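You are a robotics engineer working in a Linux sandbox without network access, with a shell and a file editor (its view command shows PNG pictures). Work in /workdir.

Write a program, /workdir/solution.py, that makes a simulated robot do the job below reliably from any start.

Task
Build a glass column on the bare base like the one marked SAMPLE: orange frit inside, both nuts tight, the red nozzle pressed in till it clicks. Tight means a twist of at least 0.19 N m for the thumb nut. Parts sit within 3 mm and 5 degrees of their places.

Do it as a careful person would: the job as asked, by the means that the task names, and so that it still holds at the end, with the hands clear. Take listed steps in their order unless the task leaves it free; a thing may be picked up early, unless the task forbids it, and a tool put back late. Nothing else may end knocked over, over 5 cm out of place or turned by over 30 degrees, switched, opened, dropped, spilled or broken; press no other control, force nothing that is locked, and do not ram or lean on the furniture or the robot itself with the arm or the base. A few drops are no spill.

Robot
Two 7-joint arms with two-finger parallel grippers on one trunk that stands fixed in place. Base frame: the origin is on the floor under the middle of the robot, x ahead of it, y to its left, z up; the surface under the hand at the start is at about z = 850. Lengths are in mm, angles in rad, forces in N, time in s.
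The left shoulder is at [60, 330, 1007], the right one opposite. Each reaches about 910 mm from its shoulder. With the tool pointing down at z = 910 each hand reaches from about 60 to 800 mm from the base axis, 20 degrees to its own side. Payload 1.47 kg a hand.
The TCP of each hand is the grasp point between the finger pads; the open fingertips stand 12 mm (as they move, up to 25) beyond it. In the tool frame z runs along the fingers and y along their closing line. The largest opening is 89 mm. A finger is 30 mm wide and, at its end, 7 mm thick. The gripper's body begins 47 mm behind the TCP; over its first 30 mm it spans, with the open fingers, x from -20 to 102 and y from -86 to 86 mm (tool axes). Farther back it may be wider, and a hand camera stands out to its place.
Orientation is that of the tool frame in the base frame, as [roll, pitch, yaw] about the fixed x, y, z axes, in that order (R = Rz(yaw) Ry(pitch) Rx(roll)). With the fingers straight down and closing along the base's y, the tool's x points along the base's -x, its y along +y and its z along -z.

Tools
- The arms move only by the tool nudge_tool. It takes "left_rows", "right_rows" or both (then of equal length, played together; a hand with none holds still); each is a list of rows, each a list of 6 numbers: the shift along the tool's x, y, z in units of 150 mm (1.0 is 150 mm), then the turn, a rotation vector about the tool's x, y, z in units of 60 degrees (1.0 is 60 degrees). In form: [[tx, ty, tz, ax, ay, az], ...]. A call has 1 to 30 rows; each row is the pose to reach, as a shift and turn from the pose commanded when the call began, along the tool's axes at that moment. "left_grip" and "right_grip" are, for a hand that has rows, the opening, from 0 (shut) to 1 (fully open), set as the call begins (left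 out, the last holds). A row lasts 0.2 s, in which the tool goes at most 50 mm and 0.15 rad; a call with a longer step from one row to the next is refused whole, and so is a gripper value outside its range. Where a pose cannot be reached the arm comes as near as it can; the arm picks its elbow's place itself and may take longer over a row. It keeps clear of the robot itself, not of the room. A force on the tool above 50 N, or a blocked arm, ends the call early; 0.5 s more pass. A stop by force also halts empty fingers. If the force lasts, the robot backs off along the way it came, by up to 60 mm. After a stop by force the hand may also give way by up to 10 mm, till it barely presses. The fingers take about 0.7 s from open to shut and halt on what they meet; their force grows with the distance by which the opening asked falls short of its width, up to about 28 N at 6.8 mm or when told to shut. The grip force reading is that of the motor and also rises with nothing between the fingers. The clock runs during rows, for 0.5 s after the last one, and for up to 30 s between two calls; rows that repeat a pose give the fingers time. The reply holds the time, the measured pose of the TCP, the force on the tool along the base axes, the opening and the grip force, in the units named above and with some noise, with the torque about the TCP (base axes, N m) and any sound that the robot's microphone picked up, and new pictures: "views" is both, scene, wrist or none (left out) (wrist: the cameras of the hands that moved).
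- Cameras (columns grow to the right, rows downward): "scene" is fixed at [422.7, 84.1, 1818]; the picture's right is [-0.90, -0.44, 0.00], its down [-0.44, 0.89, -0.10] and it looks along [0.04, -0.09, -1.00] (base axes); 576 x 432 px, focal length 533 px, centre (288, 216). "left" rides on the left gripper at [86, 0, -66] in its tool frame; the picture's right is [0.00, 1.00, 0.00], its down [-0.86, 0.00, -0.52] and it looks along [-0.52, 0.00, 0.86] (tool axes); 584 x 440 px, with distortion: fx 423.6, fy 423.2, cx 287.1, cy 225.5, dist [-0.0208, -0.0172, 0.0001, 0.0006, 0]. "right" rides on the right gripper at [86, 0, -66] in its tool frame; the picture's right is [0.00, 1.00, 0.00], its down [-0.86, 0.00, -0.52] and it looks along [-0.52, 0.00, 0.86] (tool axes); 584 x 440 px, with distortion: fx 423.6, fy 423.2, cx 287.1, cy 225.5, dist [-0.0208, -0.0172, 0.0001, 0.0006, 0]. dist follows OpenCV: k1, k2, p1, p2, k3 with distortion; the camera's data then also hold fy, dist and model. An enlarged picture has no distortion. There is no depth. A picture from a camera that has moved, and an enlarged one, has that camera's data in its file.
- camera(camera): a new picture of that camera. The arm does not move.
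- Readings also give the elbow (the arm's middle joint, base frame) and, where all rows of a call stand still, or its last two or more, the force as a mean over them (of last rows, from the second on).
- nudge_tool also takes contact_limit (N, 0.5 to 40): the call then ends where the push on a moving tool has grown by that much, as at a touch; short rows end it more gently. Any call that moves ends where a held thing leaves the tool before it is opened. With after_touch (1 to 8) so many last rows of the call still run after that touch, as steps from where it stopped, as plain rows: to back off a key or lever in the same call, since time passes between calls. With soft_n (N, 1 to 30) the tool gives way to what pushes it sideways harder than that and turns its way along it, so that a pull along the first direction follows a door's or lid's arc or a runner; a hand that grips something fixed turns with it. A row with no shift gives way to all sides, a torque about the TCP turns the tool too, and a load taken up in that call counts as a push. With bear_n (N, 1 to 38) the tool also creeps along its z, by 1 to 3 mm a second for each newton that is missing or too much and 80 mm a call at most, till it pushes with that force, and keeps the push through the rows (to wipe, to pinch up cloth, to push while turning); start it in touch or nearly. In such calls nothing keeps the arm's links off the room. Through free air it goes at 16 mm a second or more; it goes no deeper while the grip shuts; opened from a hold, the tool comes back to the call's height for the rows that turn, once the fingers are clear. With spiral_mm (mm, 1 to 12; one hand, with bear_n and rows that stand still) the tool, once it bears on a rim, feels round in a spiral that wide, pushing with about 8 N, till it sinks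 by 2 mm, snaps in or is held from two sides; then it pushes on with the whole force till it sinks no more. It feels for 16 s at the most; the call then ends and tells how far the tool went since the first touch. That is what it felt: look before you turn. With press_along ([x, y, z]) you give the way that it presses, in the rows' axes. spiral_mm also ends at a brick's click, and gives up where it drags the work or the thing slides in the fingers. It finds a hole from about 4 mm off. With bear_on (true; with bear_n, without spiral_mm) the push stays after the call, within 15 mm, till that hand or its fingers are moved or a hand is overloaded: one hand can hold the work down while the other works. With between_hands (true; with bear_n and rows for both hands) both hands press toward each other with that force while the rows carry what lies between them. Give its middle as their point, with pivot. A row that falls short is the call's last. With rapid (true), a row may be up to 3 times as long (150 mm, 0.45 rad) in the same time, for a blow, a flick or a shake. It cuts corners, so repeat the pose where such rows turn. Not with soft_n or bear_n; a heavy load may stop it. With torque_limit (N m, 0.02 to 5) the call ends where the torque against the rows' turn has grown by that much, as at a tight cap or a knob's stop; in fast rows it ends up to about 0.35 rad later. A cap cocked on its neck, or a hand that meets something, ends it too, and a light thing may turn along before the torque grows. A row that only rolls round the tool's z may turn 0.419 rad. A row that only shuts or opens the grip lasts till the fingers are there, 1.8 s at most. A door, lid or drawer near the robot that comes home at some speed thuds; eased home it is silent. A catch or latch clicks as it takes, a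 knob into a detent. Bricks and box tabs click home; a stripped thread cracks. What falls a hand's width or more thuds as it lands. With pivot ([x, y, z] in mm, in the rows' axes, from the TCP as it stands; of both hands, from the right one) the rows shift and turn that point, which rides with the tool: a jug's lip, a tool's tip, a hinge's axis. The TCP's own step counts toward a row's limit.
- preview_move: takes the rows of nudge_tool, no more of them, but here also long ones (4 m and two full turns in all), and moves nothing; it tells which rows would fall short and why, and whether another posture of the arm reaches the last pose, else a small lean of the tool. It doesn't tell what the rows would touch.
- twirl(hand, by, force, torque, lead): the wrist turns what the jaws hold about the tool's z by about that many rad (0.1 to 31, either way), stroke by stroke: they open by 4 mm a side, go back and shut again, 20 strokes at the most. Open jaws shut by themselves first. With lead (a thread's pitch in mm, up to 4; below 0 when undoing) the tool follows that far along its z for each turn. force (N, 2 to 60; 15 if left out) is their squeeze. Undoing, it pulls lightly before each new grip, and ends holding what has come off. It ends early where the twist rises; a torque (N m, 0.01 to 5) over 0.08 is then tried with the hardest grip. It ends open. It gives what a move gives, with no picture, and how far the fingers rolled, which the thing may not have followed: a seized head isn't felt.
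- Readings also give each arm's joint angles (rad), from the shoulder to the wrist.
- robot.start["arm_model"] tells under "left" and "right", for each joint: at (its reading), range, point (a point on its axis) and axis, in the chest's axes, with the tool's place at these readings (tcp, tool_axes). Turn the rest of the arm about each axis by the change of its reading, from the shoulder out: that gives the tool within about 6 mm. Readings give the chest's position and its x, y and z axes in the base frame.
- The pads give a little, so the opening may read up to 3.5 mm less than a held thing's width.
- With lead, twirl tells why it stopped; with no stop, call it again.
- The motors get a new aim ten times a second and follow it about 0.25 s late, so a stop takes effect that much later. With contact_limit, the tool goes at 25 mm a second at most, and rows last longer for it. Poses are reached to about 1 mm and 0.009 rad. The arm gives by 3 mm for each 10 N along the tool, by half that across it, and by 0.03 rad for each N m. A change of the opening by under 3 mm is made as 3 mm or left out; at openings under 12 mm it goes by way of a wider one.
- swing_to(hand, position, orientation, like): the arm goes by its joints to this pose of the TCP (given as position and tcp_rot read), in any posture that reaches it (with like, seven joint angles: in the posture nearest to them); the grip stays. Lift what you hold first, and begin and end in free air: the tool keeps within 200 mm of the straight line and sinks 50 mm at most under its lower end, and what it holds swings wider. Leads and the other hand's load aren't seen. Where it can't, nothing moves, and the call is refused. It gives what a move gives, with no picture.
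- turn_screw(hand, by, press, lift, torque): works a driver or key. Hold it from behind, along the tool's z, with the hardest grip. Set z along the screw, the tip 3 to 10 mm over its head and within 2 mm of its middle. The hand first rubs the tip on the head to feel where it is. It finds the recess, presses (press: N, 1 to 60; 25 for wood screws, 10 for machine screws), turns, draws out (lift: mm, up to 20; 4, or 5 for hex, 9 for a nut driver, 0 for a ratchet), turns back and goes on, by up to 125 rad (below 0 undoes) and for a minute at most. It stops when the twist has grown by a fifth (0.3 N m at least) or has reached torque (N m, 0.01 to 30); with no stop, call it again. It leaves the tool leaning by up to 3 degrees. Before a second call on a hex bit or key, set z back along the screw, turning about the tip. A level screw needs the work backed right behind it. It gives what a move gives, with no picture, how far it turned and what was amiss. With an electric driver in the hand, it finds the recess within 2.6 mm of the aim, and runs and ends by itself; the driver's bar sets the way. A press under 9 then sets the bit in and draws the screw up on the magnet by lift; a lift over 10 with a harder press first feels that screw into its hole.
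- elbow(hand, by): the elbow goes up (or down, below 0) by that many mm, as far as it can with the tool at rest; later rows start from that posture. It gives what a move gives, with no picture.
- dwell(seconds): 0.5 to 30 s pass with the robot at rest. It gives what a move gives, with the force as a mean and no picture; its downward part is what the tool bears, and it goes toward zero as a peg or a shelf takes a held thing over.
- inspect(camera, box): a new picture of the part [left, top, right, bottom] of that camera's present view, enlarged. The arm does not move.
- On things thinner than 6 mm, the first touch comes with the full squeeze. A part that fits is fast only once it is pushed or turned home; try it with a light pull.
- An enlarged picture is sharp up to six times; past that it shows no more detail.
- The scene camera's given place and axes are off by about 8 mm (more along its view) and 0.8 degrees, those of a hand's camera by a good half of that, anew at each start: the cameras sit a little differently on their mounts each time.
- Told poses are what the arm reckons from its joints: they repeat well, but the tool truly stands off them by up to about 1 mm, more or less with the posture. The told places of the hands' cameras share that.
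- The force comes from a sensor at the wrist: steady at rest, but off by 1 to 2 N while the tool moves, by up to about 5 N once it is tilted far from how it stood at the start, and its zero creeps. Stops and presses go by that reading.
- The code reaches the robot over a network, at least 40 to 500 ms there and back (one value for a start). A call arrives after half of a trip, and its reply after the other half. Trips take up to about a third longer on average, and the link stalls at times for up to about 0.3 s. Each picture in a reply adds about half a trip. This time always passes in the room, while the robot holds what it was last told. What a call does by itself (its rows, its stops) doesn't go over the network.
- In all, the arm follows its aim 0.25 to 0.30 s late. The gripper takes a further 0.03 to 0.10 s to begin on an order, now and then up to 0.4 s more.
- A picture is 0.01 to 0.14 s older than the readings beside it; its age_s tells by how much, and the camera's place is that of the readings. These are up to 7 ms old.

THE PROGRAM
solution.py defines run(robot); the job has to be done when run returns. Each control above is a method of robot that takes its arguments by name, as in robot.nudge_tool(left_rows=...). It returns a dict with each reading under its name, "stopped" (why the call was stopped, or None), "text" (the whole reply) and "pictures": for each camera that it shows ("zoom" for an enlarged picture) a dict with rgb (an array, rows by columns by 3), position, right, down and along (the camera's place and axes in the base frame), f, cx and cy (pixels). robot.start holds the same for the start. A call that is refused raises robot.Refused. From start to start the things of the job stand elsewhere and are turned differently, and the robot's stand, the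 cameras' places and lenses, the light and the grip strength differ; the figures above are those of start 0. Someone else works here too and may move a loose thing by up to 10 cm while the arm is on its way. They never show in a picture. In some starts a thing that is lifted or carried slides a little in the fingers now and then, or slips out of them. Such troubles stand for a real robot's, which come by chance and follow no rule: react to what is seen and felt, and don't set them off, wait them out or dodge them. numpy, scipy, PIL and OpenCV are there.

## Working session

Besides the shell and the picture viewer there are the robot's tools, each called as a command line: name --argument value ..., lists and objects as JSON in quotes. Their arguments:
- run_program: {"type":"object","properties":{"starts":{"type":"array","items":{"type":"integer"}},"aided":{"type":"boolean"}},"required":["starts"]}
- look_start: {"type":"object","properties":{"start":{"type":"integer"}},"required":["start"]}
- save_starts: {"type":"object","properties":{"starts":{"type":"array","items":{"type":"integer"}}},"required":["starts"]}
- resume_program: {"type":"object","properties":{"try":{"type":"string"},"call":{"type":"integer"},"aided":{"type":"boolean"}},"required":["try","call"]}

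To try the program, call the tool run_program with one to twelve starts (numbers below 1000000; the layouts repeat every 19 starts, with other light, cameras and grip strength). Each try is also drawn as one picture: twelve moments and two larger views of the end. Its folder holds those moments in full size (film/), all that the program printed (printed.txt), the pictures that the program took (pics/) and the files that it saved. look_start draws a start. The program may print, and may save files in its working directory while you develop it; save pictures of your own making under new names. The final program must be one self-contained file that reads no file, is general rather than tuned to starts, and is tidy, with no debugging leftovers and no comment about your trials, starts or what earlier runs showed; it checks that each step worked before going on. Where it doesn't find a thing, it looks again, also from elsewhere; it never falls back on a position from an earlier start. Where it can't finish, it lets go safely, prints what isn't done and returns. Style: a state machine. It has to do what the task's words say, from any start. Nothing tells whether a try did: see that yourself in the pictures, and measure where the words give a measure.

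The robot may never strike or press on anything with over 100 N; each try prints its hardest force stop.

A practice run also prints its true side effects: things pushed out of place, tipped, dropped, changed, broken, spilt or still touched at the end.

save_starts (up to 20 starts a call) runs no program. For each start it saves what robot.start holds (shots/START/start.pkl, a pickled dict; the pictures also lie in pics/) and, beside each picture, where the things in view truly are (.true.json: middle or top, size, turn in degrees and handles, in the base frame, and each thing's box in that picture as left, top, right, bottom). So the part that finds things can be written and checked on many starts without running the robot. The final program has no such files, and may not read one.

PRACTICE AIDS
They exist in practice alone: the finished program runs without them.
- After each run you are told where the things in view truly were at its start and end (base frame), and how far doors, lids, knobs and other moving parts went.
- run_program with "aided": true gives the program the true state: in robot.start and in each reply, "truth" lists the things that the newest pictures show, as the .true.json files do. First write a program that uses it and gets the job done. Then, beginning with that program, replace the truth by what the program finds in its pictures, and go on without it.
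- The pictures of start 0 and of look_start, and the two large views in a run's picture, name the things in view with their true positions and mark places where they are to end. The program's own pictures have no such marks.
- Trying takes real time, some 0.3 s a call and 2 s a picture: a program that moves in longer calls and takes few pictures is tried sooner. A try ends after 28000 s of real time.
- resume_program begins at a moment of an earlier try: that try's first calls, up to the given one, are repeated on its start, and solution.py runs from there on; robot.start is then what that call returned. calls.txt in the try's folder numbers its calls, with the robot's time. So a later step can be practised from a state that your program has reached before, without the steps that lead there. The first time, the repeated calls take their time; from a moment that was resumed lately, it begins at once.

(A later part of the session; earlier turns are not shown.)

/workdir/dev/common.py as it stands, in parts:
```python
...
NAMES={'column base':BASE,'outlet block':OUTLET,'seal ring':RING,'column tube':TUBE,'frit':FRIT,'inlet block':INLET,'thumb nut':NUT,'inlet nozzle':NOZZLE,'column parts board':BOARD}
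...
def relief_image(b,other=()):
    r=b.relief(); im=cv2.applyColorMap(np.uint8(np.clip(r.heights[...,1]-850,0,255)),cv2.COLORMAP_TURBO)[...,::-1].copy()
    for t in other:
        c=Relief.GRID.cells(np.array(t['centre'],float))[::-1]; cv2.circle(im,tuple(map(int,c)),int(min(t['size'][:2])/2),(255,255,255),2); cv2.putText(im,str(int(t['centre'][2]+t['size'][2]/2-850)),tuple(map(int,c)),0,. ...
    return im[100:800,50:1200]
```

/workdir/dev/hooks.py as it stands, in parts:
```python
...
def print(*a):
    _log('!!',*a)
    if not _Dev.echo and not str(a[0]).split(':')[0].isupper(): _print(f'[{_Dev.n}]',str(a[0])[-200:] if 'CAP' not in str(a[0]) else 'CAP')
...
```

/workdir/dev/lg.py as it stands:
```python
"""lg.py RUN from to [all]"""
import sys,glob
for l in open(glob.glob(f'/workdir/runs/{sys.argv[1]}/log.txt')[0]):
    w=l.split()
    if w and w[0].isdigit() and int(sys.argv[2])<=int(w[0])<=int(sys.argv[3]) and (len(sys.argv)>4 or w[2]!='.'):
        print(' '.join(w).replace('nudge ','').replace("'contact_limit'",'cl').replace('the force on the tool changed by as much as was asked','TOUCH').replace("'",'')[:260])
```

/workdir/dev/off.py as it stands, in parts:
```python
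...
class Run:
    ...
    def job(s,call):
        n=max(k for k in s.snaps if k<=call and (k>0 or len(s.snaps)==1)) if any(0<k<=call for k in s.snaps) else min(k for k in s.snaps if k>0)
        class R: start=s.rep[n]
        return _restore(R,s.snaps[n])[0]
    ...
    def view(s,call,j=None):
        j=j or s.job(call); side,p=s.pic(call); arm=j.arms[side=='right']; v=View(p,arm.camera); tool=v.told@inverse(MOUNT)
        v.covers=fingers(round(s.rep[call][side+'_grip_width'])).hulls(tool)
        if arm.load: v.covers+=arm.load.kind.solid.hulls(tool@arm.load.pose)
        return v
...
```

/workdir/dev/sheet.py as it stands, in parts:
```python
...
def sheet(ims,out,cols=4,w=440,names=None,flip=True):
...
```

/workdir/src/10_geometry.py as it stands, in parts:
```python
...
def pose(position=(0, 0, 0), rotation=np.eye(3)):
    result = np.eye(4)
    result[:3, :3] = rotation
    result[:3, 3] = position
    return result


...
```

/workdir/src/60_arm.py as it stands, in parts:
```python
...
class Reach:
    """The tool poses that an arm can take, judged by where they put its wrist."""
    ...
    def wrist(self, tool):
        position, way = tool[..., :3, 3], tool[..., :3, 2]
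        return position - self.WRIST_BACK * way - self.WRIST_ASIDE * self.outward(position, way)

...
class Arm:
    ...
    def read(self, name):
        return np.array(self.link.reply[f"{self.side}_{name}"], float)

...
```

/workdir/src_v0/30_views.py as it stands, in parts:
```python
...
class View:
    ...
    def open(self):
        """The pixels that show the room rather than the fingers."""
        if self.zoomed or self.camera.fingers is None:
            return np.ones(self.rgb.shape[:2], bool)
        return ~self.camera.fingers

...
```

```bash
cd /workdir; L(){ python3 dev/lg.py 025_start$1 $2 $3 a | grep -v -E "^[0-9]+ [0-9]+ (PLAN|RECOVER|PICK|!!)" | cut -c1-${4:-190}; echo; }; L 1 168 175; L 6 72 90 250; L 12 128 132 ; L 12 152 156; L 13 140 144; L 13 163 174 250
```

```text
168 393 . r 7 p [674.6, -188.7, 1048.7] F [0.4, -0.3, -0.2] Mz -0.01 w 88.9 0.0
169 394 . r 1 {views: wrist} p [674.5, -189.0, 1048.7] F [0.5, -0.2, 0.0] Mz -0.01 w 88.9 0.1
169 394 base 2 base [ 625.9 -186.6 856.3] tilt 0.0 s 0.39 yaw -90.5 err [ 1.9 -0.6 -0.7] ttilt 0
169 394 check frit [ 626.1 -185.5 902.9] tilt 0.0 s 0.58 off [-1.1 0.2 -0.5] err [ 1.1 -1.5 -1.1] ttilt 0
169 394 plan right inlet block direct pitch 35 [-13.4 0. 24.4]
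170 400 . r 17 p [715.7, 15.4, 1042.6] F [-1.3, 0.5, -0.6] Mz -0.12 w 88.9 0.0
171 401 . r 1 {right_grip: 0.52} p [715.6, 14.9, 1043.5] F [-1.5, 0.3, 0.0] Mz -0.13 w 45.5 0.1
172 402 . r 1 {views: wrist} p [715.6, 14.9, 1043.4] F [-1.4, 0.3, -0.1] Mz -0.12 w 45.5 0.0
172 402 part inlet block [716.7 18.5 862.8] tilt 0.0 s 0.71 raw 0.71 err [ 0.7 -0.5 0.8] ttilt 0
173 408 . r 12 {cl: 5} p [715.8, 15.2, 924.9] F [-1.1, 0.0, 0.0] Mz -0.1 w 45.5 0.0
174 409 . r 1 {views: wrist} p [715.4, 15.6, 925.0] F [-1.4, 0.2, 0.0] Mz -0.12 w 45.5 0.0
174 409 part inlet block [716.8 18.2 861.1] tilt 0.0 s 0.68 raw 0.68 err [ 0.8 -0.8 -0.9] ttilt 0
175 411 . r 2 {cl: 5} p [716.4, 15.9, 914.3] F [-1.3, 0.0, 0.5] Mz -0.11 w 45.5 0.0 row 2 (right hand): TOUCH

72 207 . r 1 {views: wrist} p [481.8, -29.6, 1049.6] F [-0.5, -0.2, -0.8] Mz 0.02 w 88.8 0.2
72 207 base 2 base [498. -93.5 857.6] tilt 0.0 s 0.44 yaw 16.9 err [2. 0.5 0.6] ttilt 0
72 207 check outlet block [497.5 -93.2 880.2] tilt 0.0 s 0.59 off [-0.4 0.4 -0.3] err [1.5 0.8 0.2] ttilt 0
72 207 plan left seal ring direct pitch 50 [-13.5 0. 22.7]
73 213 . r 18 p [199.6, -481.1, 1153.6] F [0.2, 0.1, -0.3] Mz 0.02 w 88.8 0.1
74 219 . l 25 p [713.2, -47.1, 1043.8] F [-0.8, 0.7, 2.0] Mz 0.02 w 88.8 0.0
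75 221 . l 1 {left_grip: 0.47} p [713.3, -46.9, 1044.0] F [-0.7, 0.6, 1.9] Mz 0.01 w 42.0 0.0
76 222 . l 1 {views: wrist} p [713.3, -46.9, 1044.0] F [-0.7, 0.7, 2.0] Mz 0.0 w 42.0 0.1
76 222 part seal ring [719.3 -55.3 856.1] tilt 0.0 s 0.76 raw 0.76 err [ 0.3 -1.3 2.1] ttilt 0
77 228 . l 13 {cl: 5} p [713.1, -48.4, 915.4] F [-0.6, 0.6, 2.0] Mz 0.0 w 42.0 0.1
78 229 . l 1 {views: wrist} p [713.1, -48.5, 915.6] F [-0.9, 0.5, 2.1] Mz 0.03 w 42.0 0.1
78 229 part seal ring [719.3 -55.7 854.7] tilt 0.0 s 0.81 raw 0.81 err [ 0.3 -1.7 0.7] ttilt 0
79 231 . l 3 {cl: 5} p [713.0, -48.3, 890.2] F [-0.9, 0.4, 1.9] Mz 0.04 w 42.0 0.1 {n something, up to 4 N: }
80 234 . l 8 {cl: 3.0} p [713.9, -50.2, 891.5] F [-0.9, 0.9, 1.8] Mz 0.01 w 42.0 0.1 { something, up to 42 N: , e, trunk or arm so far: 42 N}
81 238 . l 14 p [714.7, -48.6, 1039.3] F [-0.8, 0.3, 1.7] Mz 0.04 w 42.0 0.1 { something, up to 44 N: , e, trunk or arm so far: 44 N}
82 239 . l 2 p [715.1, -48.6, 1052.2] F [-0.7, 0.3, 1.8] Mz 0.04 w 42.0 0.0 {e, trunk or arm so far: 44 N}
82 239 plan left seal ring direct pitch 50 [-13.5 0. 22.7]
83 242 . l 6 p [712.6, -48.1, 1051.9] F [-0.7, 0.3, 1.9] Mz 0.03 w 42.0 0.1 {e, trunk or arm so far: 44 N}
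84 243 . l 1 {left_grip: 0.47} p [712.6, -48.2, 1052.1] F [-0.7, 0.6, 1.9] Mz 0.01 w 42.0 0.1 {e, trunk or arm so far: 44 N}
85 244 . l 1 {views: wrist} p [712.6, -48.2, 1052.1] F [-0.6, 0.3, 1.9] Mz 0.02 w 42.0 0.1 {e, trunk or arm so far: 44 N}
85 244 part seal ring [719.4 -55.7 854.7] tilt 0.0 s 0.78 raw 0.78 err [ 0.4 -1.7 0.7] ttilt 0
86 250 . l 14 {cl: 5} p [713.7, -48.7, 913.1] F [-0.8, 0.3, 1.9] Mz 0.04 w 42.0 0.1 {e, trunk or arm so far: 44 N}
87 252 . l 1 {views: wrist} p [713.8, -48.6, 913.3] F [-0.7, 0.6, 2.1] Mz 0.01 w 42.0 0.1 {e, trunk or arm so far: 44 N}
87 252 part seal ring [719.4 -55.7 854.6] tilt 0.0 s 0.82 raw 0.82 err [ 0.4 -1.7 0.6] ttilt 0
88 254 . l 3 {cl: 5} p [713.3, -47.5, 889.1] F [-0.9, 0.4, 1.7] Mz 0.04 w 42.0 0.0 {e, trunk or arm so far: 44 N}
89 255 . l 1 {cl: 5} p [713.4, -47.9, 889.7] F [-0.8, 0.4, 1.9] Mz 0.03 w 42.0 0.0 {e, trunk or arm so far: 44 N}
90 257 . l 8 {cl: 3.0} p [714.3, -48.0, 884.6] F [-0.9, 0.7, 2.1] Mz 0.01 w 42.0 0.2 { something, up to 26 N: , e, trunk or arm so far: 44 N}

128 344 . r 16 p [199.7, -481.4, 1153.5] F [0.1, -0.7, -0.3] Mz 0.0 w 88.8 0.1
129 350 . l 20 p [489.6, -18.0, 1044.4] F [0.4, -0.2, -0.5] Mz 0.0 w 88.8 0.0
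130 352 . l 1 {left_grip: 0.47} p [488.7, -18.3, 1043.1] F [0.5, -0.1, -0.2] Mz -0.02 w 42.4 0.2
131 352 . l 1 {views: wrist} p [488.7, -18.3, 1043.3] F [0.5, -0.1, -0.3] Mz -0.02 w 42.4 0.1
131 352 part seal ring [497.1 -30.2 853.7] tilt 0.0 s 0.87 raw 0.87 err [ 2.1 -0.2 -0.3] ttilt 0
132 359 . l 14 {cl: 5} p [488.7, -20.4, 935.7] F [0.5, -0.1, -0.5] Mz -0.01 w 42.4 0.1 row 13 (left hand): the arm was blocked (forearm on something outside) { something, up to 56 N: , e, tr

152 407 . l 1 {views: wrist} p [478.5, -158.9, 1051.2] F [0.8, -0.3, -0.5] Mz -0.08 w 25.2 2.5 {e, trunk or arm so far: 55 N, stops so far: 2}
153 409 . l 8 p [389.3, -164.6, 1052.5] F [0.9, -0.5, -0.6] Mz -0.09 w 25.2 1.7 {e, trunk or arm so far: 55 N, stops so far: 2}
154 410 . l 1 {views: wrist} p [389.6, -164.6, 1052.7] F [0.7, -0.6, -0.6] Mz -0.06 w 25.2 1.9 {e, trunk or arm so far: 55 N, stops so far: 2}
154 410 hand seal ring [-11.8 -0.1 24.7] moved [-0. -0. -0.] pitch 0.1 s 0.76 err [ 1.8 -0.3 0.1] ttilt 0
154 410 base 2 base [ 439. -176.8 856.8] tilt 0.0 s 0.46 yaw -72.3 err [ 2. -0.8 -0.2] ttilt 0
155 413 . l 8 p [437.3, -162.9, 1050.2] F [1.0, -0.3, -0.6] Mz -0.1 w 25.2 1.8 {e, trunk or arm so far: 55 N, stops so far: 2}
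156 418 . l 12 {cl: 5} p [436.9, -162.7, 955.5] F [0.8, -0.3, -0.5] Mz -0.07 w 25.2 1.8 row 11 (left hand): TOUCH {e, trunk or arm so far: 55 N, stops so far: 2}

140 328 . r 17 p [198.5, -481.7, 1151.6] F [-0.2, 0.5, 0.3] Mz 0.01 w 88.7 0.1
141 333 . l 21 p [627.9, 229.1, 1067.5] F [0.1, -0.1, -0.1] Mz -0.03 w 88.7 0.1
142 335 . l 1 {left_grip: 0.32} p [627.8, 229.2, 1067.5] F [-0.1, -0.1, -0.1] Mz -0.01 w 28.9 0.1
143 336 . l 1 {views: wrist} p [627.8, 229.2, 1067.5] F [-0.1, -0.2, -0.1] Mz -0.02 w 28.9 0.1
143 336 part frit [621.4 210.8 856.6] tilt 90.0 s 0.52 raw 0.52 err [ 1.4 -0.2 -0.4] ttilt 90
144 342 . l 16 {cl: 5} p [625.9, 225.5, 951.6] F [-0.3, 0.1, -0.2] Mz 0.02 w 28.9 0.1 row 14 (left hand): the arm was blocked (forearm on something outside) { something, up to 49 N: , e, tru

163 395 . l 2 {cl: 5} p [626.1, 229.6, 891.4] F [-0.2, 0.0, -0.1] Mz 0.01 w 28.9 0.0 { something, up to 42 N: , e, trunk or arm so far: 51 N, stops so far: 3}
164 398 . l 12 {cl: 3.0} p [626.9, 230.9, 884.9] F [0.0, 0.1, 0.0] Mz -0.02 w 28.9 0.1 { something, up to 45 N: , e, trunk or arm so far: 51 N, stops so far: 3}
165 402 . l 15 p [630.3, 231.7, 1054.7] F [-0.1, 0.1, -0.1] Mz -0.01 w 28.9 0.1 { something, up to 45 N: , e, trunk or arm so far: 51 N, stops so far: 3}
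166 403 . l 2 p [630.3, 232.3, 1068.4] F [0.0, 0.1, 0.1] Mz -0.02 w 28.9 0.2 {e, trunk or arm so far: 51 N, stops so far: 3}
166 403 plan left frit relay [465. -15. 857.8] 1 pitch -25 [-8.5 0. 26.1]
167 407 . l 7 p [625.8, 229.6, 1065.6] F [0.1, -0.2, 0.2] Mz -0.03 w 28.9 0.0 {e, trunk or arm so far: 51 N, stops so far: 3}
168 408 . l 1 {left_grip: 0.32} p [625.7, 229.1, 1066.0] F [0.2, -0.3, 0.0] Mz -0.05 w 28.9 0.1 {e, trunk or arm so far: 51 N, stops so far: 3}
169 409 . l 1 {views: wrist} p [625.7, 229.1, 1066.0] F [0.3, -0.2, 0.0] Mz -0.06 w 28.9 0.1 {e, trunk or arm so far: 51 N, stops so far: 3}
169 409 part frit [622. 210.7 856.6] tilt 90.0 s 0.56 raw 0.56 err [ 2. -0.3 -0.4] ttilt 90
170 416 . l 16 {cl: 5} p [626.3, 229.8, 908.7] F [0.1, 0.1, 0.2] Mz -0.03 w 28.9 0.0 {e, trunk or arm so far: 51 N, stops so far: 3}
171 417 . l 1 {views: wrist} p [626.3, 229.7, 909.0] F [0.1, 0.1, 0.3] Mz -0.03 w 28.9 0.1 {e, trunk or arm so far: 51 N, stops so far: 3}
171 417 part frit [621.4 210.4 856.5] tilt 90.0 s 0.73 raw 0.73 err [ 1.4 -0.6 -0.5] ttilt 90
172 419 . l 2 {cl: 5} p [627.0, 230.5, 891.9] F [0.0, -0.3, 0.2] Mz -0.03 w 28.9 0.0 {e, trunk or arm so far: 51 N, stops so far: 3}
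173 420 . l 1 {cl: 5} p [626.2, 229.9, 891.5] F [0.1, 0.1, 0.2] Mz -0.03 w 28.9 0.0 {e, trunk or arm so far: 51 N, stops so far: 3}
174 423 . l 12 {cl: 3.0} p [627.2, 232.6, 881.5] F [0.1, 0.0, 0.3] Mz -0.04 w 28.9 0.0 { something, up to 43 N: , e, trunk or arm so far: 51 N, stops so far: 3}
```

```bash
cd /workdir; python3 - <<'E'
exec(open('/workdir/dev/off.py').read())
np.set_printoptions(precision=2)
for run,ns,s in(('025_start6',(72,74,77,80,82,86,90),'left'),('025_start12',(129,132,156),'left'),('025_start13',(141,144,164),'left'),('025_start1',(175,),'right')):
  r=Run(run)
  for n in ns:
    d=r.rep[n]; T=pose(d[s+'_position'],Rotation.from_euler('xyz',d[s+'_tcp_rot']).as_matrix()); R=Reach(np.array([60,330*(1 if s=='left' else -1),1007.]))
    print(n,d[s+'_joint angles'],T[:3,3].round(),T[:3,2],'wrist',R.wrist(T).round(),'elbow',d[s+'_elbow'])
  print(r.job(n).bench.near_edge)
print([(k,v) for k,v in Run('025_start6').rep[80].items() if 'arm' in k or 'something' in k])
ims=[]
for run,n in(('025_start1',174),('025_start12',154)):
    ims.append(Run(run).view(n).rgb)
ims+=[np.array(Image.open(sorted(glob.glob(f'runs/025_start{k}/film/*'))[i]).convert('RGB'))[::-1,::-1] for k,i in((1,9),(12,9))]
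sheet(ims,'v/a.png',2,520)
E
ls runs/025_start1/film
```

```text
72 [1.339, -1.478, -0.337, 2.016, -0.597, 2.508, -0.588] [ 199.  480. 1151.] [ 0. -0. -1.] wrist [ 146.  425. 1398.] elbow [11.1, 613.1, 1083.9]
74 [2.763, -1.524, -1.25, 1.452, -1.773, 1.049, 0.269] [ 713.  -47. 1044.] [ 0.51 -0.57 -0.65] wrist [ 533.  104. 1151.] elbow [349.9, 392.1, 1036.9]
77 [2.702, -1.705, -1.412, 1.546, -1.96, 0.88, 0.318] [713. -48. 915.] [ 0.52 -0.57 -0.64] wrist [ 529.   97. 1023.] elbow [345.9, 407.1, 976.0]
80 [2.698, -1.731, -1.45, 1.541, -1.995, 0.833, 0.321] [714. -50. 892.] [ 0.52 -0.57 -0.63] wrist [528.  94. 998.] elbow [345.0, 407.0, 965.8]
82 [2.77, -1.494, -1.262, 1.424, -1.733, 1.037, 0.25] [ 715.  -49. 1052.] [ 0.51 -0.57 -0.64] wrist [ 536.  104. 1159.] elbow [349.1, 389.1, 1046.0]
86 [2.698, -1.679, -1.443, 1.536, -1.923, 0.845, 0.312] [714. -49. 913.] [ 0.51 -0.58 -0.64] wrist [ 531.   98. 1021.] elbow [346.0, 408.0, 982.0]
90 [2.697, -1.724, -1.47, 1.532, -1.97, 0.82, 0.309] [714. -48. 885.] [ 0.51 -0.57 -0.64] wrist [530.  96. 994.] elbow [344.9, 407.8, 966.9]
410.0
129 [2.316, -1.714, -1.171, 2.288, -1.768, 1.065, 0.398] [ 490.  -18. 1044.] [ 0.38 -0.73 -0.57] wrist [ 341.  173. 1134.] elbow [293.9, 512.1, 985.8]
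132 [2.208, -1.62, -1.515, 2.344, -1.962, 0.747, 0.459] [489. -20. 936.] [ 0.38 -0.73 -0.57] wrist [ 334.  163. 1031.] elbow [276.0, 533.9, 995.8]
156 [2.648, -1.555, -1.506, 2.04, -1.559, 0.663, 0.03] [ 437. -163.  956.] [ 0.04 -0.82 -0.58] wrist [ 365.   62. 1062.] elbow [343.0, 423.0, 1015.1]
315.0
141 [2.47, -1.669, -0.918, 1.054, -0.799, 1.862, -1.15] [ 628.  229. 1068.] [-0.3  -0.85 -0.42] wrist [ 631.  466. 1170.] elbow [317.0, 481.2, 1010.1]
144 [2.325, -1.808, -1.145, 1.258, -0.798, 1.709, -1.293] [626. 226. 952.] [-0.3  -0.85 -0.43] wrist [ 627.  456. 1068.] elbow [292.9, 509.1, 959.0]
164 [2.204, -1.756, -1.419, 1.358, -0.67, 1.515, -1.445] [627. 231. 885.] [-0.25 -0.87 -0.43] wrist [ 615.  458. 1008.] elbow [272.9, 532.9, 961.1]
405.0
175 [2.934, -1.251, -1.873, 1.011, -0.668, 1.096, -0.934] [716.  16. 914.] [ 0.02  0.57 -0.82] wrist [ 640. -145. 1102.] elbow [346.8, -339.1, 1083.8]
410.0
[('the left forearm leant on something, up to 42 N', ''), ('hardest press of base, trunk or arm so far', '42 N')]
00_0s.png
01_17s.png
02_44s.png
03_66s.png
04_122s.png
05_160s.png
06_213s.png
07_272s.png
08_337s.png
09_400s.png
10_502s.png
11_604s.png
```

View /workdir/v/a.png

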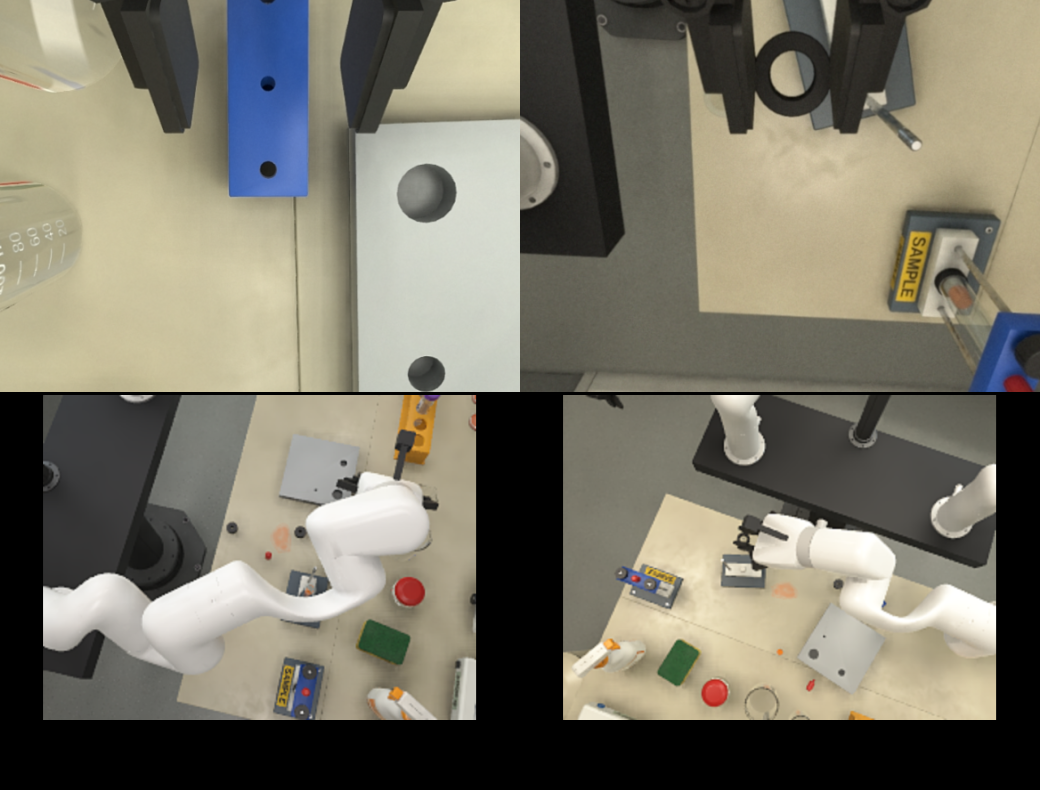

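```bash
cd /workdir; L(){ python3 dev/lg.py 025_start$1 $2 $3 a | grep -v -E "^[0-9]+ [0-9]+ (PLAN|RECOVER|PICK|!!)" | cut -c1-${4:-190}; echo; }; L 7 127 135; python3 dev/lg.py 025_start7 136 145 | grep -E "check|part|plan"; python3 dev/lg.py 025_start7 237 239 | grep -E "base"; python3 - <<'E'
exec(open('/workdir/dev/off.py').read())
ims=[]
for k in(1,12):
    r=Run(f'025_start{k}'); j=r.job(42); other={(t['name'],tuple(t['centre'])):t for n in range(41) for t in r.rep[n].get('truth') or [] if 'size' in t and 'centre' in t and t['name'] not in NAMES and t['centre'][2]>850 and max(t['size'])<300}
    ims.append(relief_image(j.bench,other.values()))
r=Run('025_start7'); ims+=[r.view(n).rgb for n in(141,239)]
sheet(ims,'v/a.png',2,560)
E
```

```text
127 358 . r 12 {cl: 5} p [616.2, -105.7, 939.1] F [0.2, 0.4, 0.0] Mz -0.03 w 26.0 3.5
128 359 . r 1 {views: wrist} p [616.0, -105.9, 939.0] F [0.2, 0.1, 0.1] Mz -0.01 w 26.0 3.4
128 359 hand seal ring [-17. 0.1 26. ] moved [0.1 0. 0.1] pitch 0.5 s 0.73 err [ 0. -0.5 -8.8] ttilt 1
128 359 base 3 base [ 624.8 -104.7 854.8] tilt 0.0 s 0.46 yaw -81.8 err [-0.2 0.3 -2.2] ttilt 0
129 361 . r 1 {cl: 5} p [616.5, -104.8, 932.4] F [0.3, 0.2, 0.2] Mz -0.01 w 26.0 2.4
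130 362 . r 1 {cl: 5} p [616.4, -105.1, 932.3] F [0.2, 0.2, 0.1] Mz -0.01 w 26.0 3.0
131 363 . r 1 {cl: 5} p [616.4, -104.9, 932.5] F [0.0, 0.1, 0.0] Mz -0.01 w 26.0 3.4
132 365 . r 6 {cl: 3.0} p [615.5, -104.8, 923.7] F [0.2, 0.1, 0.1] Mz -0.01 w 26.0 2.8
133 368 . r 8 {cl: 4} p [615.8, -105.3, 918.7] F [0.5, 0.1, 0.4] Mz -0.01 w 26.0 2.4 row 7 (right hand): TOUCH
134 369 . r 1 {right_grip: 0.36} p [615.9, -104.4, 918.7] F [0.1, -0.3, 0.0] Mz 0.02 w 31.5 0.2
135 371 . r 4 {cl: 5} p [615.5, -104.9, 953.9] F [0.5, 0.3, 0.2] Mz -0.01 w 31.5 0.1

141 382 check seal ring [ 625.4 -104.2 890.2] tilt 0.0 s 0.43 off [-0.4 0.9 7.9] err [ 1.4 0.8 -3.8] ttilt 13
141 382 plan left seal ring direct pitch 75 [-13.5 0. 20.7]
145 401 part seal ring [ 627.3 -107.9 890.2] tilt 0.0 s 0.00 raw 0.00 err [ 3.3 -2.9 -3.8] ttilt 13
239 668 base 3 base [ 625.6 -105.5 855.2] tilt 0.0 s 0.00 yaw 98.1 err [ 0.6 -0.5 -1.8] ttilt 0
239 668 !! INSERT: the base is not where it was
```

View /workdir/v/a.png

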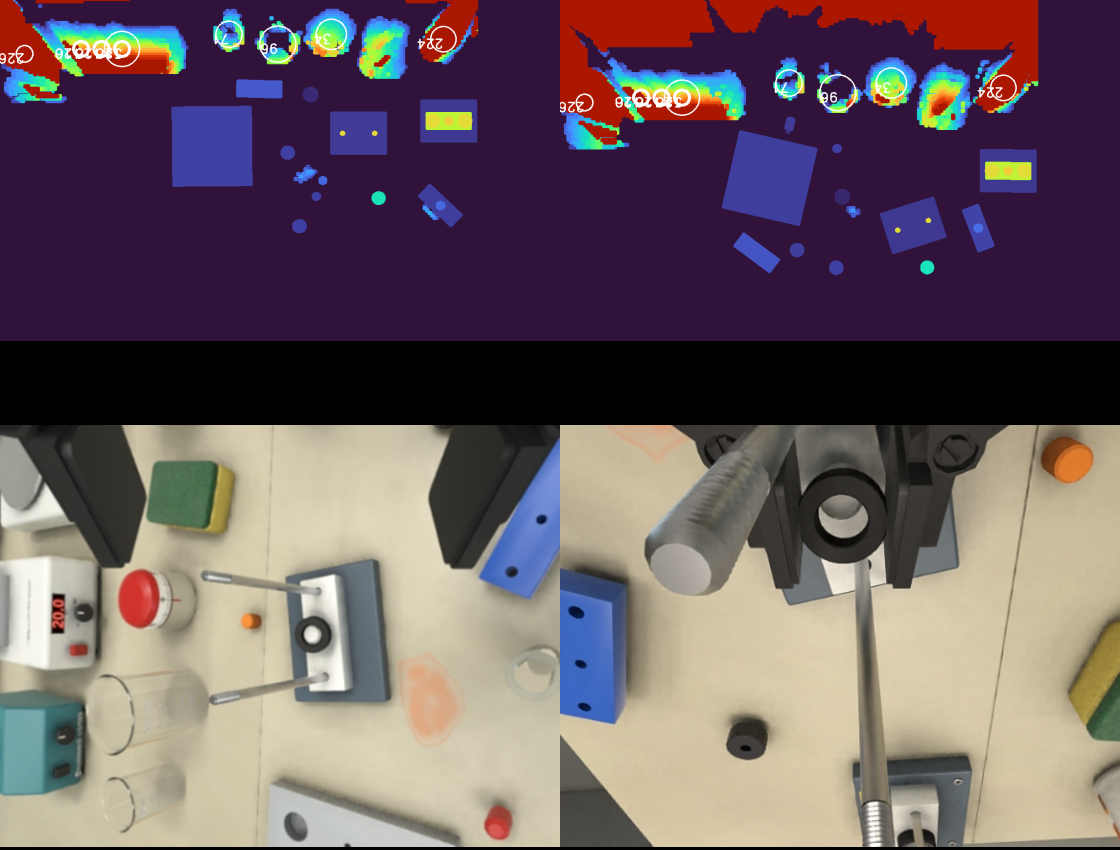

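```bash
cd /workdir && wc -l src/*.py dev/*.py && cat src/00*.py src/10*.py src/20*.py
```

```text
   107 src/10_geometry.py
   262 src/20_shapes.py
   230 src/30_views.py
   198 src/35_find.py
   100 src/40_calib.py
    33 src/45_near.py
   172 src/50_bench.py
   240 src/60_arm.py
   146 src/70_plan.py
   412 src/80_job.py
    13 dev/build.py
     5 dev/cache0.py
    42 dev/cal0.py
    18 dev/col0.py
    21 dev/col1.py
    39 dev/common.py
    13 dev/det0.py
    34 dev/dims.py
    14 dev/ed.py
    17 dev/exp1.py
    37 dev/exp2.py
    15 dev/exp3.py
    15 dev/exp4.py
    23 dev/exp5.py
    16 dev/exp6.py
    16 dev/exp7.py
    12 dev/exp8.py
    12 dev/exp9.py
    51 dev/exp_lib.py
    20 dev/fing.py
     9 dev/hard.py
   109 dev/hooks.py
     6 dev/lg.py
    40 dev/lib0.py
    32 dev/meas.py
    28 dev/off.py
    15 dev/plan0.py
    21 dev/plan1.py
     5 dev/rel0.py
    17 dev/sheet.py
    13 dev/su.py
   128 dev/survey_prog.py
  2756 total
"""Builds a glass column on the bare base, like the sample.

The hand cameras survey the bench and are calibrated on what they see. Each part is then found
by colour and shape, looked at from close by, picked up, measured in the fingers, lowered onto
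its seat by sight and touch, and checked there. The thumb nuts are run down and tightened in
turns, and the nozzle is pressed in until it clicks.

The job is the state machine ColumnBuilder at the end of this file.
"""

import contextlib
import copy
import dataclasses
import enum
import functools
import itertools

import cv2
import numpy as np
from scipy import ndimage
from scipy.spatial.transform import Rotation

X, Y, Z = np.eye(3)
DEG = np.pi / 180


# ---------------------------------------------------------------------------
# Geometry. A pose is a 4 x 4 matrix; lengths are in mm.
# ---------------------------------------------------------------------------

def length(v):
    return np.linalg.norm(v, axis=-1)


def unit(v):
    v = np.asarray(v, float)
    return v / np.maximum(length(v)[..., None], 1e-9)


def dot(a, b):
    return (a * b).sum(-1)


def flat(v):
    return v * (X + Y)


def turn(vector):
    return Rotation.from_rotvec(vector).as_matrix()


def turn_vector(rotation):
    return Rotation.from_matrix(rotation).as_rotvec()


def angle(a, b):
    return np.arccos(np.clip(dot(unit(a), unit(b)), -1, 1))


def swing(a, b):
    """The rotation vector of the shortest turn from direction a to b."""
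    return unit(np.cross(a, b)) * angle(a, b)


def heading(azimuth):
    return np.array([np.cos(azimuth), np.sin(azimuth), 0.0])


def azimuth_of(v):
    return float(np.arctan2(v[1], v[0]))


def pose(position=(0, 0, 0), rotation=np.eye(3)):
    result = np.eye(4)
    result[:3, :3] = rotation
    result[:3, 3] = position
    return result


def turning(vector):
    return pose(rotation=turn(vector))


def inverse(p):
    return pose(-p[:3, :3].T @ p[:3, 3], p[:3, :3].T)


def shifted(p, by):
    return pose(p[:3, 3] + by, p[:3, :3])


def nudged(p, step):
    """The pose after a shift and a turn about its own origin, both along the base's axes."""
    return pose(p[:3, 3] + step[:3], turn(step[3:]) @ p[:3, :3])


def step_between(a, b):
    """The step that nudges pose a into pose b."""
    return np.r_[b[:3, 3] - a[:3, 3], turn_vector(b[:3, :3] @ a[:3, :3].T)]


def apply(p, points):
    return np.asarray(points) @ p[:3, :3].T + p[:3, 3]


def lattice(*axes):
    return np.stack(np.meshgrid(*axes, indexing="ij"), -1).reshape(-1, len(axes)).astype(float)


# ---------------------------------------------------------------------------
# Shapes, used both to recognise things and to keep clear of them.
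# ---------------------------------------------------------------------------

def segment(a, b, step):
    """Points along a straight edge, each with the edge's direction."""
    a, b = np.asarray(a, float), np.asarray(b, float)
    count = max(1, int(round(length(b - a) / step)))
    share = (np.arange(count)[:, None] + 0.5) / count
    return np.hstack([a + share * (b - a), np.tile(unit(b - a), (count, 1))])


class Box:
    def __init__(self, low, high):
        self.middle = (np.array(low, float) + high) / 2
        self.half = abs(np.array(high, float) - low) / 2
        self.corners = self.middle + self.half * lattice(*[(-1, 1)] * 3)

    def moved(self, by):
        return Box(self.middle + by - self.half, self.middle + by + self.half)

    def depth(self, points):
        return (self.half - abs(points - self.middle)).min(-1)

    def creases(self):
        return [segment(a, b, 2.5) for a, b in itertools.combinations(self.corners, 2)
                if np.count_nonzero(a - b) == 1]

    def flanks(self, eye):
        return []

    def skin(self, step):
        points = lattice(*[np.linspace(-1, 1, int(np.ceil(2 * h / step)) + 1) for h in self.half])
        return self.middle + self.half * points[abs(points).max(1) == 1]


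class Lathe:
    """A turned shape: (radius, z) pairs from the bottom up, about an upright axis at x."""

    def __init__(self, *profile, x=0.0):
        self.radii, self.levels = np.array(profile, float).T
        self.foot = x * X
        self.corners = np.vstack([self.circle(r, z, 24)[:, :3] for r, z in profile])

    def moved(self, by):
        return Lathe(*zip(self.radii, self.levels + by[2]), x=self.foot[0] + by[0])

    def circle(self, radius, level, count):
        around = np.arange(count) * 2 * np.pi / count
        out = np.c_[np.cos(around), np.sin(around), 0 * around]
        return np.hstack([self.foot + radius * out + level * Z, np.cross(Z, out)])

    def depth(self, points):
        x, y, z = np.moveaxis(points - self.foot, -1, 0)
        return np.min([np.interp(z, self.levels, self.radii) - np.hypot(x, y),
                       z - self.levels[0], self.levels[-1] - z], axis=0)

    def creases(self):
        return [self.circle(r, z, int(12 + 3 * r)) for r, z in zip(self.radii, self.levels)]

    def flanks(self, eye):
        """The lines along which the straight stretches are seen edge on from the eye."""
        lines = []
        toward = flat(eye - self.foot)
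        for radius, next_radius, low, high in zip(self.radii, self.radii[1:],
                                                  self.levels, self.levels[1:]):
            if radius == next_radius and radius < length(toward):
                for side in (-1, 1):
                    way = heading(azimuth_of(toward) + side * np.arccos(radius / length(toward)))
                    foot = self.foot + radius * way
                    lines.append(segment(foot + low * Z, foot + high * Z, 1 + (high - low) / 70))
        return lines

    def skin(self, step):
        low, high = self.levels[[0, -1]]
        return np.vstack([self.circle(np.interp(z, self.levels, self.radii), z, 24)[:, :3]
                          for z in np.linspace(low, high, int(np.ceil((high - low) / step)) + 1)])


class Solid:
    """A union of boxes and turned shapes, less its bores."""

    def __init__(self, *pieces, bores=(), clear=False):
        self.pieces, self.bores, self.clear = pieces, tuple(bores), clear
        self.corners = np.vstack([piece.corners for piece in pieces])
        self.radius = length(self.corners).max()

    def moved(self, by):
        return Solid(*[piece.moved(by) for piece in self.pieces],
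                     bores=[bore.moved(by) for bore in self.bores])

    def joined(self, other):
        return Solid(*self.pieces, *other.pieces, bores=self.bores + other.bores)

    def creases(self):
        return np.vstack([line for piece in self.pieces + self.bores for line in piece.creases()])

    def skin(self):
        return np.vstack([piece.skin(4) for piece in self.pieces])

    def hulls(self, place):
        """The corners of each convex piece, with the solid at that pose."""
        return [apply(place, piece.corners) for piece in self.pieces]

    def edges(self, eye):
        """Points and directions of the edges that are in sight from the eye."""
        lines = np.vstack([self.creases] + [line for piece in self.pieces + self.bores
                                            for line in piece.flanks(eye)])
        if not self.clear:
            steps = np.geomspace(0.5, 2 * self.radius, 12 + int(self.radius / 4))
            sight = lines[:, :3] + steps[:, None, None] * unit(eye - lines[:, :3])
            inside = np.any([piece.depth(sight) > 0.05 for piece in self.pieces], axis=0)
            for bore in self.bores:
                inside &= bore.depth(sight) < -0.05
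            lines = lines[~inside.any(0)]
        return lines[:, :3], lines[:, 3:]


def tip_reach(opening):
    """How far the fingertips stand beyond the TCP; the fingers swing on 55 mm links."""
    return np.sqrt(55 ** 2 - (opening / 2 - 9) ** 2) - 30.0


@functools.lru_cache(maxsize=None)
def fingers(opening):
    """The fingers with their links, in the tool frame."""
    half, tip = opening / 2, tip_reach(opening)
    return Solid(*[Box((-width, side * inner, tip - back), (width, side * outer, tip - front))
                   for side in (-1, 1) for width, inner, outer, front, back in
                   ((15.5, half, half + 7, 0, 39), (8, half + 7, half + 13.5, 7, 39),
                    (15, half, half + 20, 38, 74), (9, half + 20, half + 34, 49, 74),
                    (7, half + 34, 56 + 0.68 * half, 57, 90))])


@functools.lru_cache(maxsize=None)
def hand(opening):
    """The fingers, the gripper's body, the camera and the arm's last link, in the tool frame."""
    return Solid(*fingers(opening).pieces,
                 Box((-25, -50, -72), (25, 50, -48)), Box((-29, -50, -98), (29, 50, -72)),
                 Box((-38, -50, -150), (38, 50, -98)), Box((-56, -17, -115), (-30, 17, -79)),
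                 Box((38, -6, -120), (74, 6, -86)), Box((73, -15, -96), (105, 15, -62)),
                 Lathe((50, -300), (50, -150)))


WRIST = Lathe((15, -65), (45, -50), (65, -15), (65, 15))


# ---------------------------------------------------------------------------
# The parts, and the order in which they go together.
# ---------------------------------------------------------------------------

ROD_X = 33.0            # each rod stands this far from the column's axis
NUT_HOME = 140.0        # a tight nut's middle over that of the base plate
THREAD_PITCH = 1.0
TIGHT_TWIST = 0.3       # N m, safely over the 0.19 that makes a thumb nut tight


def at_rods(*profile):
    return [Lathe(*profile, x=x) for x in (-ROD_X, ROD_X)]


@dataclasses.dataclass(frozen=True, eq=False)
class Kind:
    """A kind of thing. Its frame lies in its middle, with z up as it sits in the column."""
    name: str
    colour: str
    solid: Solid
    width: float = 0.0          # between the pads
    squeeze: float = 7.0        # by how much the grip is asked to fall short of the width
    tip_levels: tuple = ()      # the z down to which the fingertips may reach, the best first
    round: bool = True
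    reversible: bool = False    # the same either way up


PLATE = Box((-56, -42, -7), (56, 42, 7))
BARE_BASE = Solid(PLATE, *at_rods((3, 7), (3, 147), (2, 148)))
BASE = Kind("base", "slate", Solid(PLATE), round=False)
BOARD = Kind("parts board", "grey", Solid(Box((-80, -80, -8), (80, 80, 8))), round=False)
OUTLET = Kind("outlet block", "white",
              Solid(Box((-45, -16, -16), (45, 16, 0)), Lathe((7.5, 0), (7.5, 14.5), (6, 16)),
                    bores=at_rods((3.3, -16), (3.3, 0))),
              width=32, tip_levels=(-12, -8, -5), round=False)
RING = Kind("seal ring", "black",
            Solid(Lathe((13.9, -3.8), (13.9, 3.8)), bores=[Lathe((8, -3.8), (8, 3.8))]),
            width=28, squeeze=3.5, tip_levels=(-2.5, -1.5), reversible=True)
TUBE = Kind("glass tube", "glass",
            Solid(Lathe((12, -42.5), (12, 42.5)), bores=[Lathe((7.9, -42.5), (7.9, 42.5))],
                  clear=True),
            width=24, squeeze=6, tip_levels=(15, 25), reversible=True)
FRIT = Kind("frit", "orange", Solid(Lathe((6, -8), (7.2, -6.8), (7.2, 6.8), (6, 8))),
            width=14.4, squeeze=5, tip_levels=(-1.5, 1), reversible=True)
INLET = Kind("inlet block", "blue",
             Solid(Box((-45, -16, -4), (45, 16, 12)), Lathe((6, -12), (7.5, -10.5), (7.5, -4)),
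                   bores=[*at_rods((3.3, -4), (3.3, 12)), Lathe((2.8, 2), (2.8, 12))]),
             width=32, tip_levels=(-1, 3, 6, 7.5), round=False)
NUT = Kind("thumb nut", "black",
           Solid(Lathe((12.5, -3), (12.5, 8)), Lathe((6.7, -8), (6.7, -3)),
                 bores=[Lathe((3.3, -8), (3.3, 8))]),
           width=25, squeeze=9, tip_levels=(-4, -1, 2))
NOZZLE = Kind("nozzle", "red",
              Solid(Lathe((7, -7.5), (7, 12.5), (4.2, 15.5)), Lathe((2.55, -15.3), (2.55, -7.5))),
              width=14, tip_levels=(-3, 1, 4))


@dataclasses.dataclass(frozen=True, eq=False)
class Fitting:
    """How a part goes onto the column, in the frame of the base plate."""
    kind: Kind
    seat: np.ndarray    # where its middle comes to rest
    entry: float        # the height over the seat at which it meets what guides it
    release: float = 0  # the height over the seat at which it should be let go
    slide: float = 2    # the greatest height over the seat from which it gets home alone


FITTINGS = (
    Fitting(OUTLET, 23 * Z, entry=141, release=38, slide=50),
    Fitting(RING, 27 * Z, entry=16, release=0.5, slide=8),
    Fitting(TUBE, 73.5 * Z, entry=8),
    Fitting(FRIT, 47 * Z, entry=77, release=72, slide=74),
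    Fitting(INLET, 120 * Z, entry=32),
    Fitting(NUT, 145.7 * Z - ROD_X * X, entry=10.3, slide=3),
    Fitting(NUT, 145.7 * Z + ROD_X * X, entry=10.3, slide=3),
    Fitting(NOZZLE, 139.5 * Z, entry=8),
)


def assembly(fittings):
    """The base with those parts on it."""
    solid = BARE_BASE
    for fitting in fittings:
        middle = flat(fitting.seat) + NUT_HOME * Z if fitting.kind is NUT else fitting.seat
        solid = solid.joined(fitting.kind.solid.moved(middle))
    return solid


@dataclasses.dataclass(eq=False)
class Thing:
    kind: Kind
    pose: np.ndarray
    score: float = 0.0  # how well the pictures bear it out; 0 while it is missing

    @property
    def middle(self):
        return self.pose[:3, 3]

    @property
    def tilt(self):
        tilt = angle(self.pose[:3, 2], Z)
        return min(tilt, np.pi - tilt) if self.kind.reversible else tilt

    def hulls(self):
        return self.kind.solid.hulls(self.pose)


@dataclasses.dataclass(eq=False)
class Load(Thing):
    """A thing in the fingers, with its pose in the tool frame."""
    width: float = 0.0cat: 'src/00*.py': No such file or directory
```

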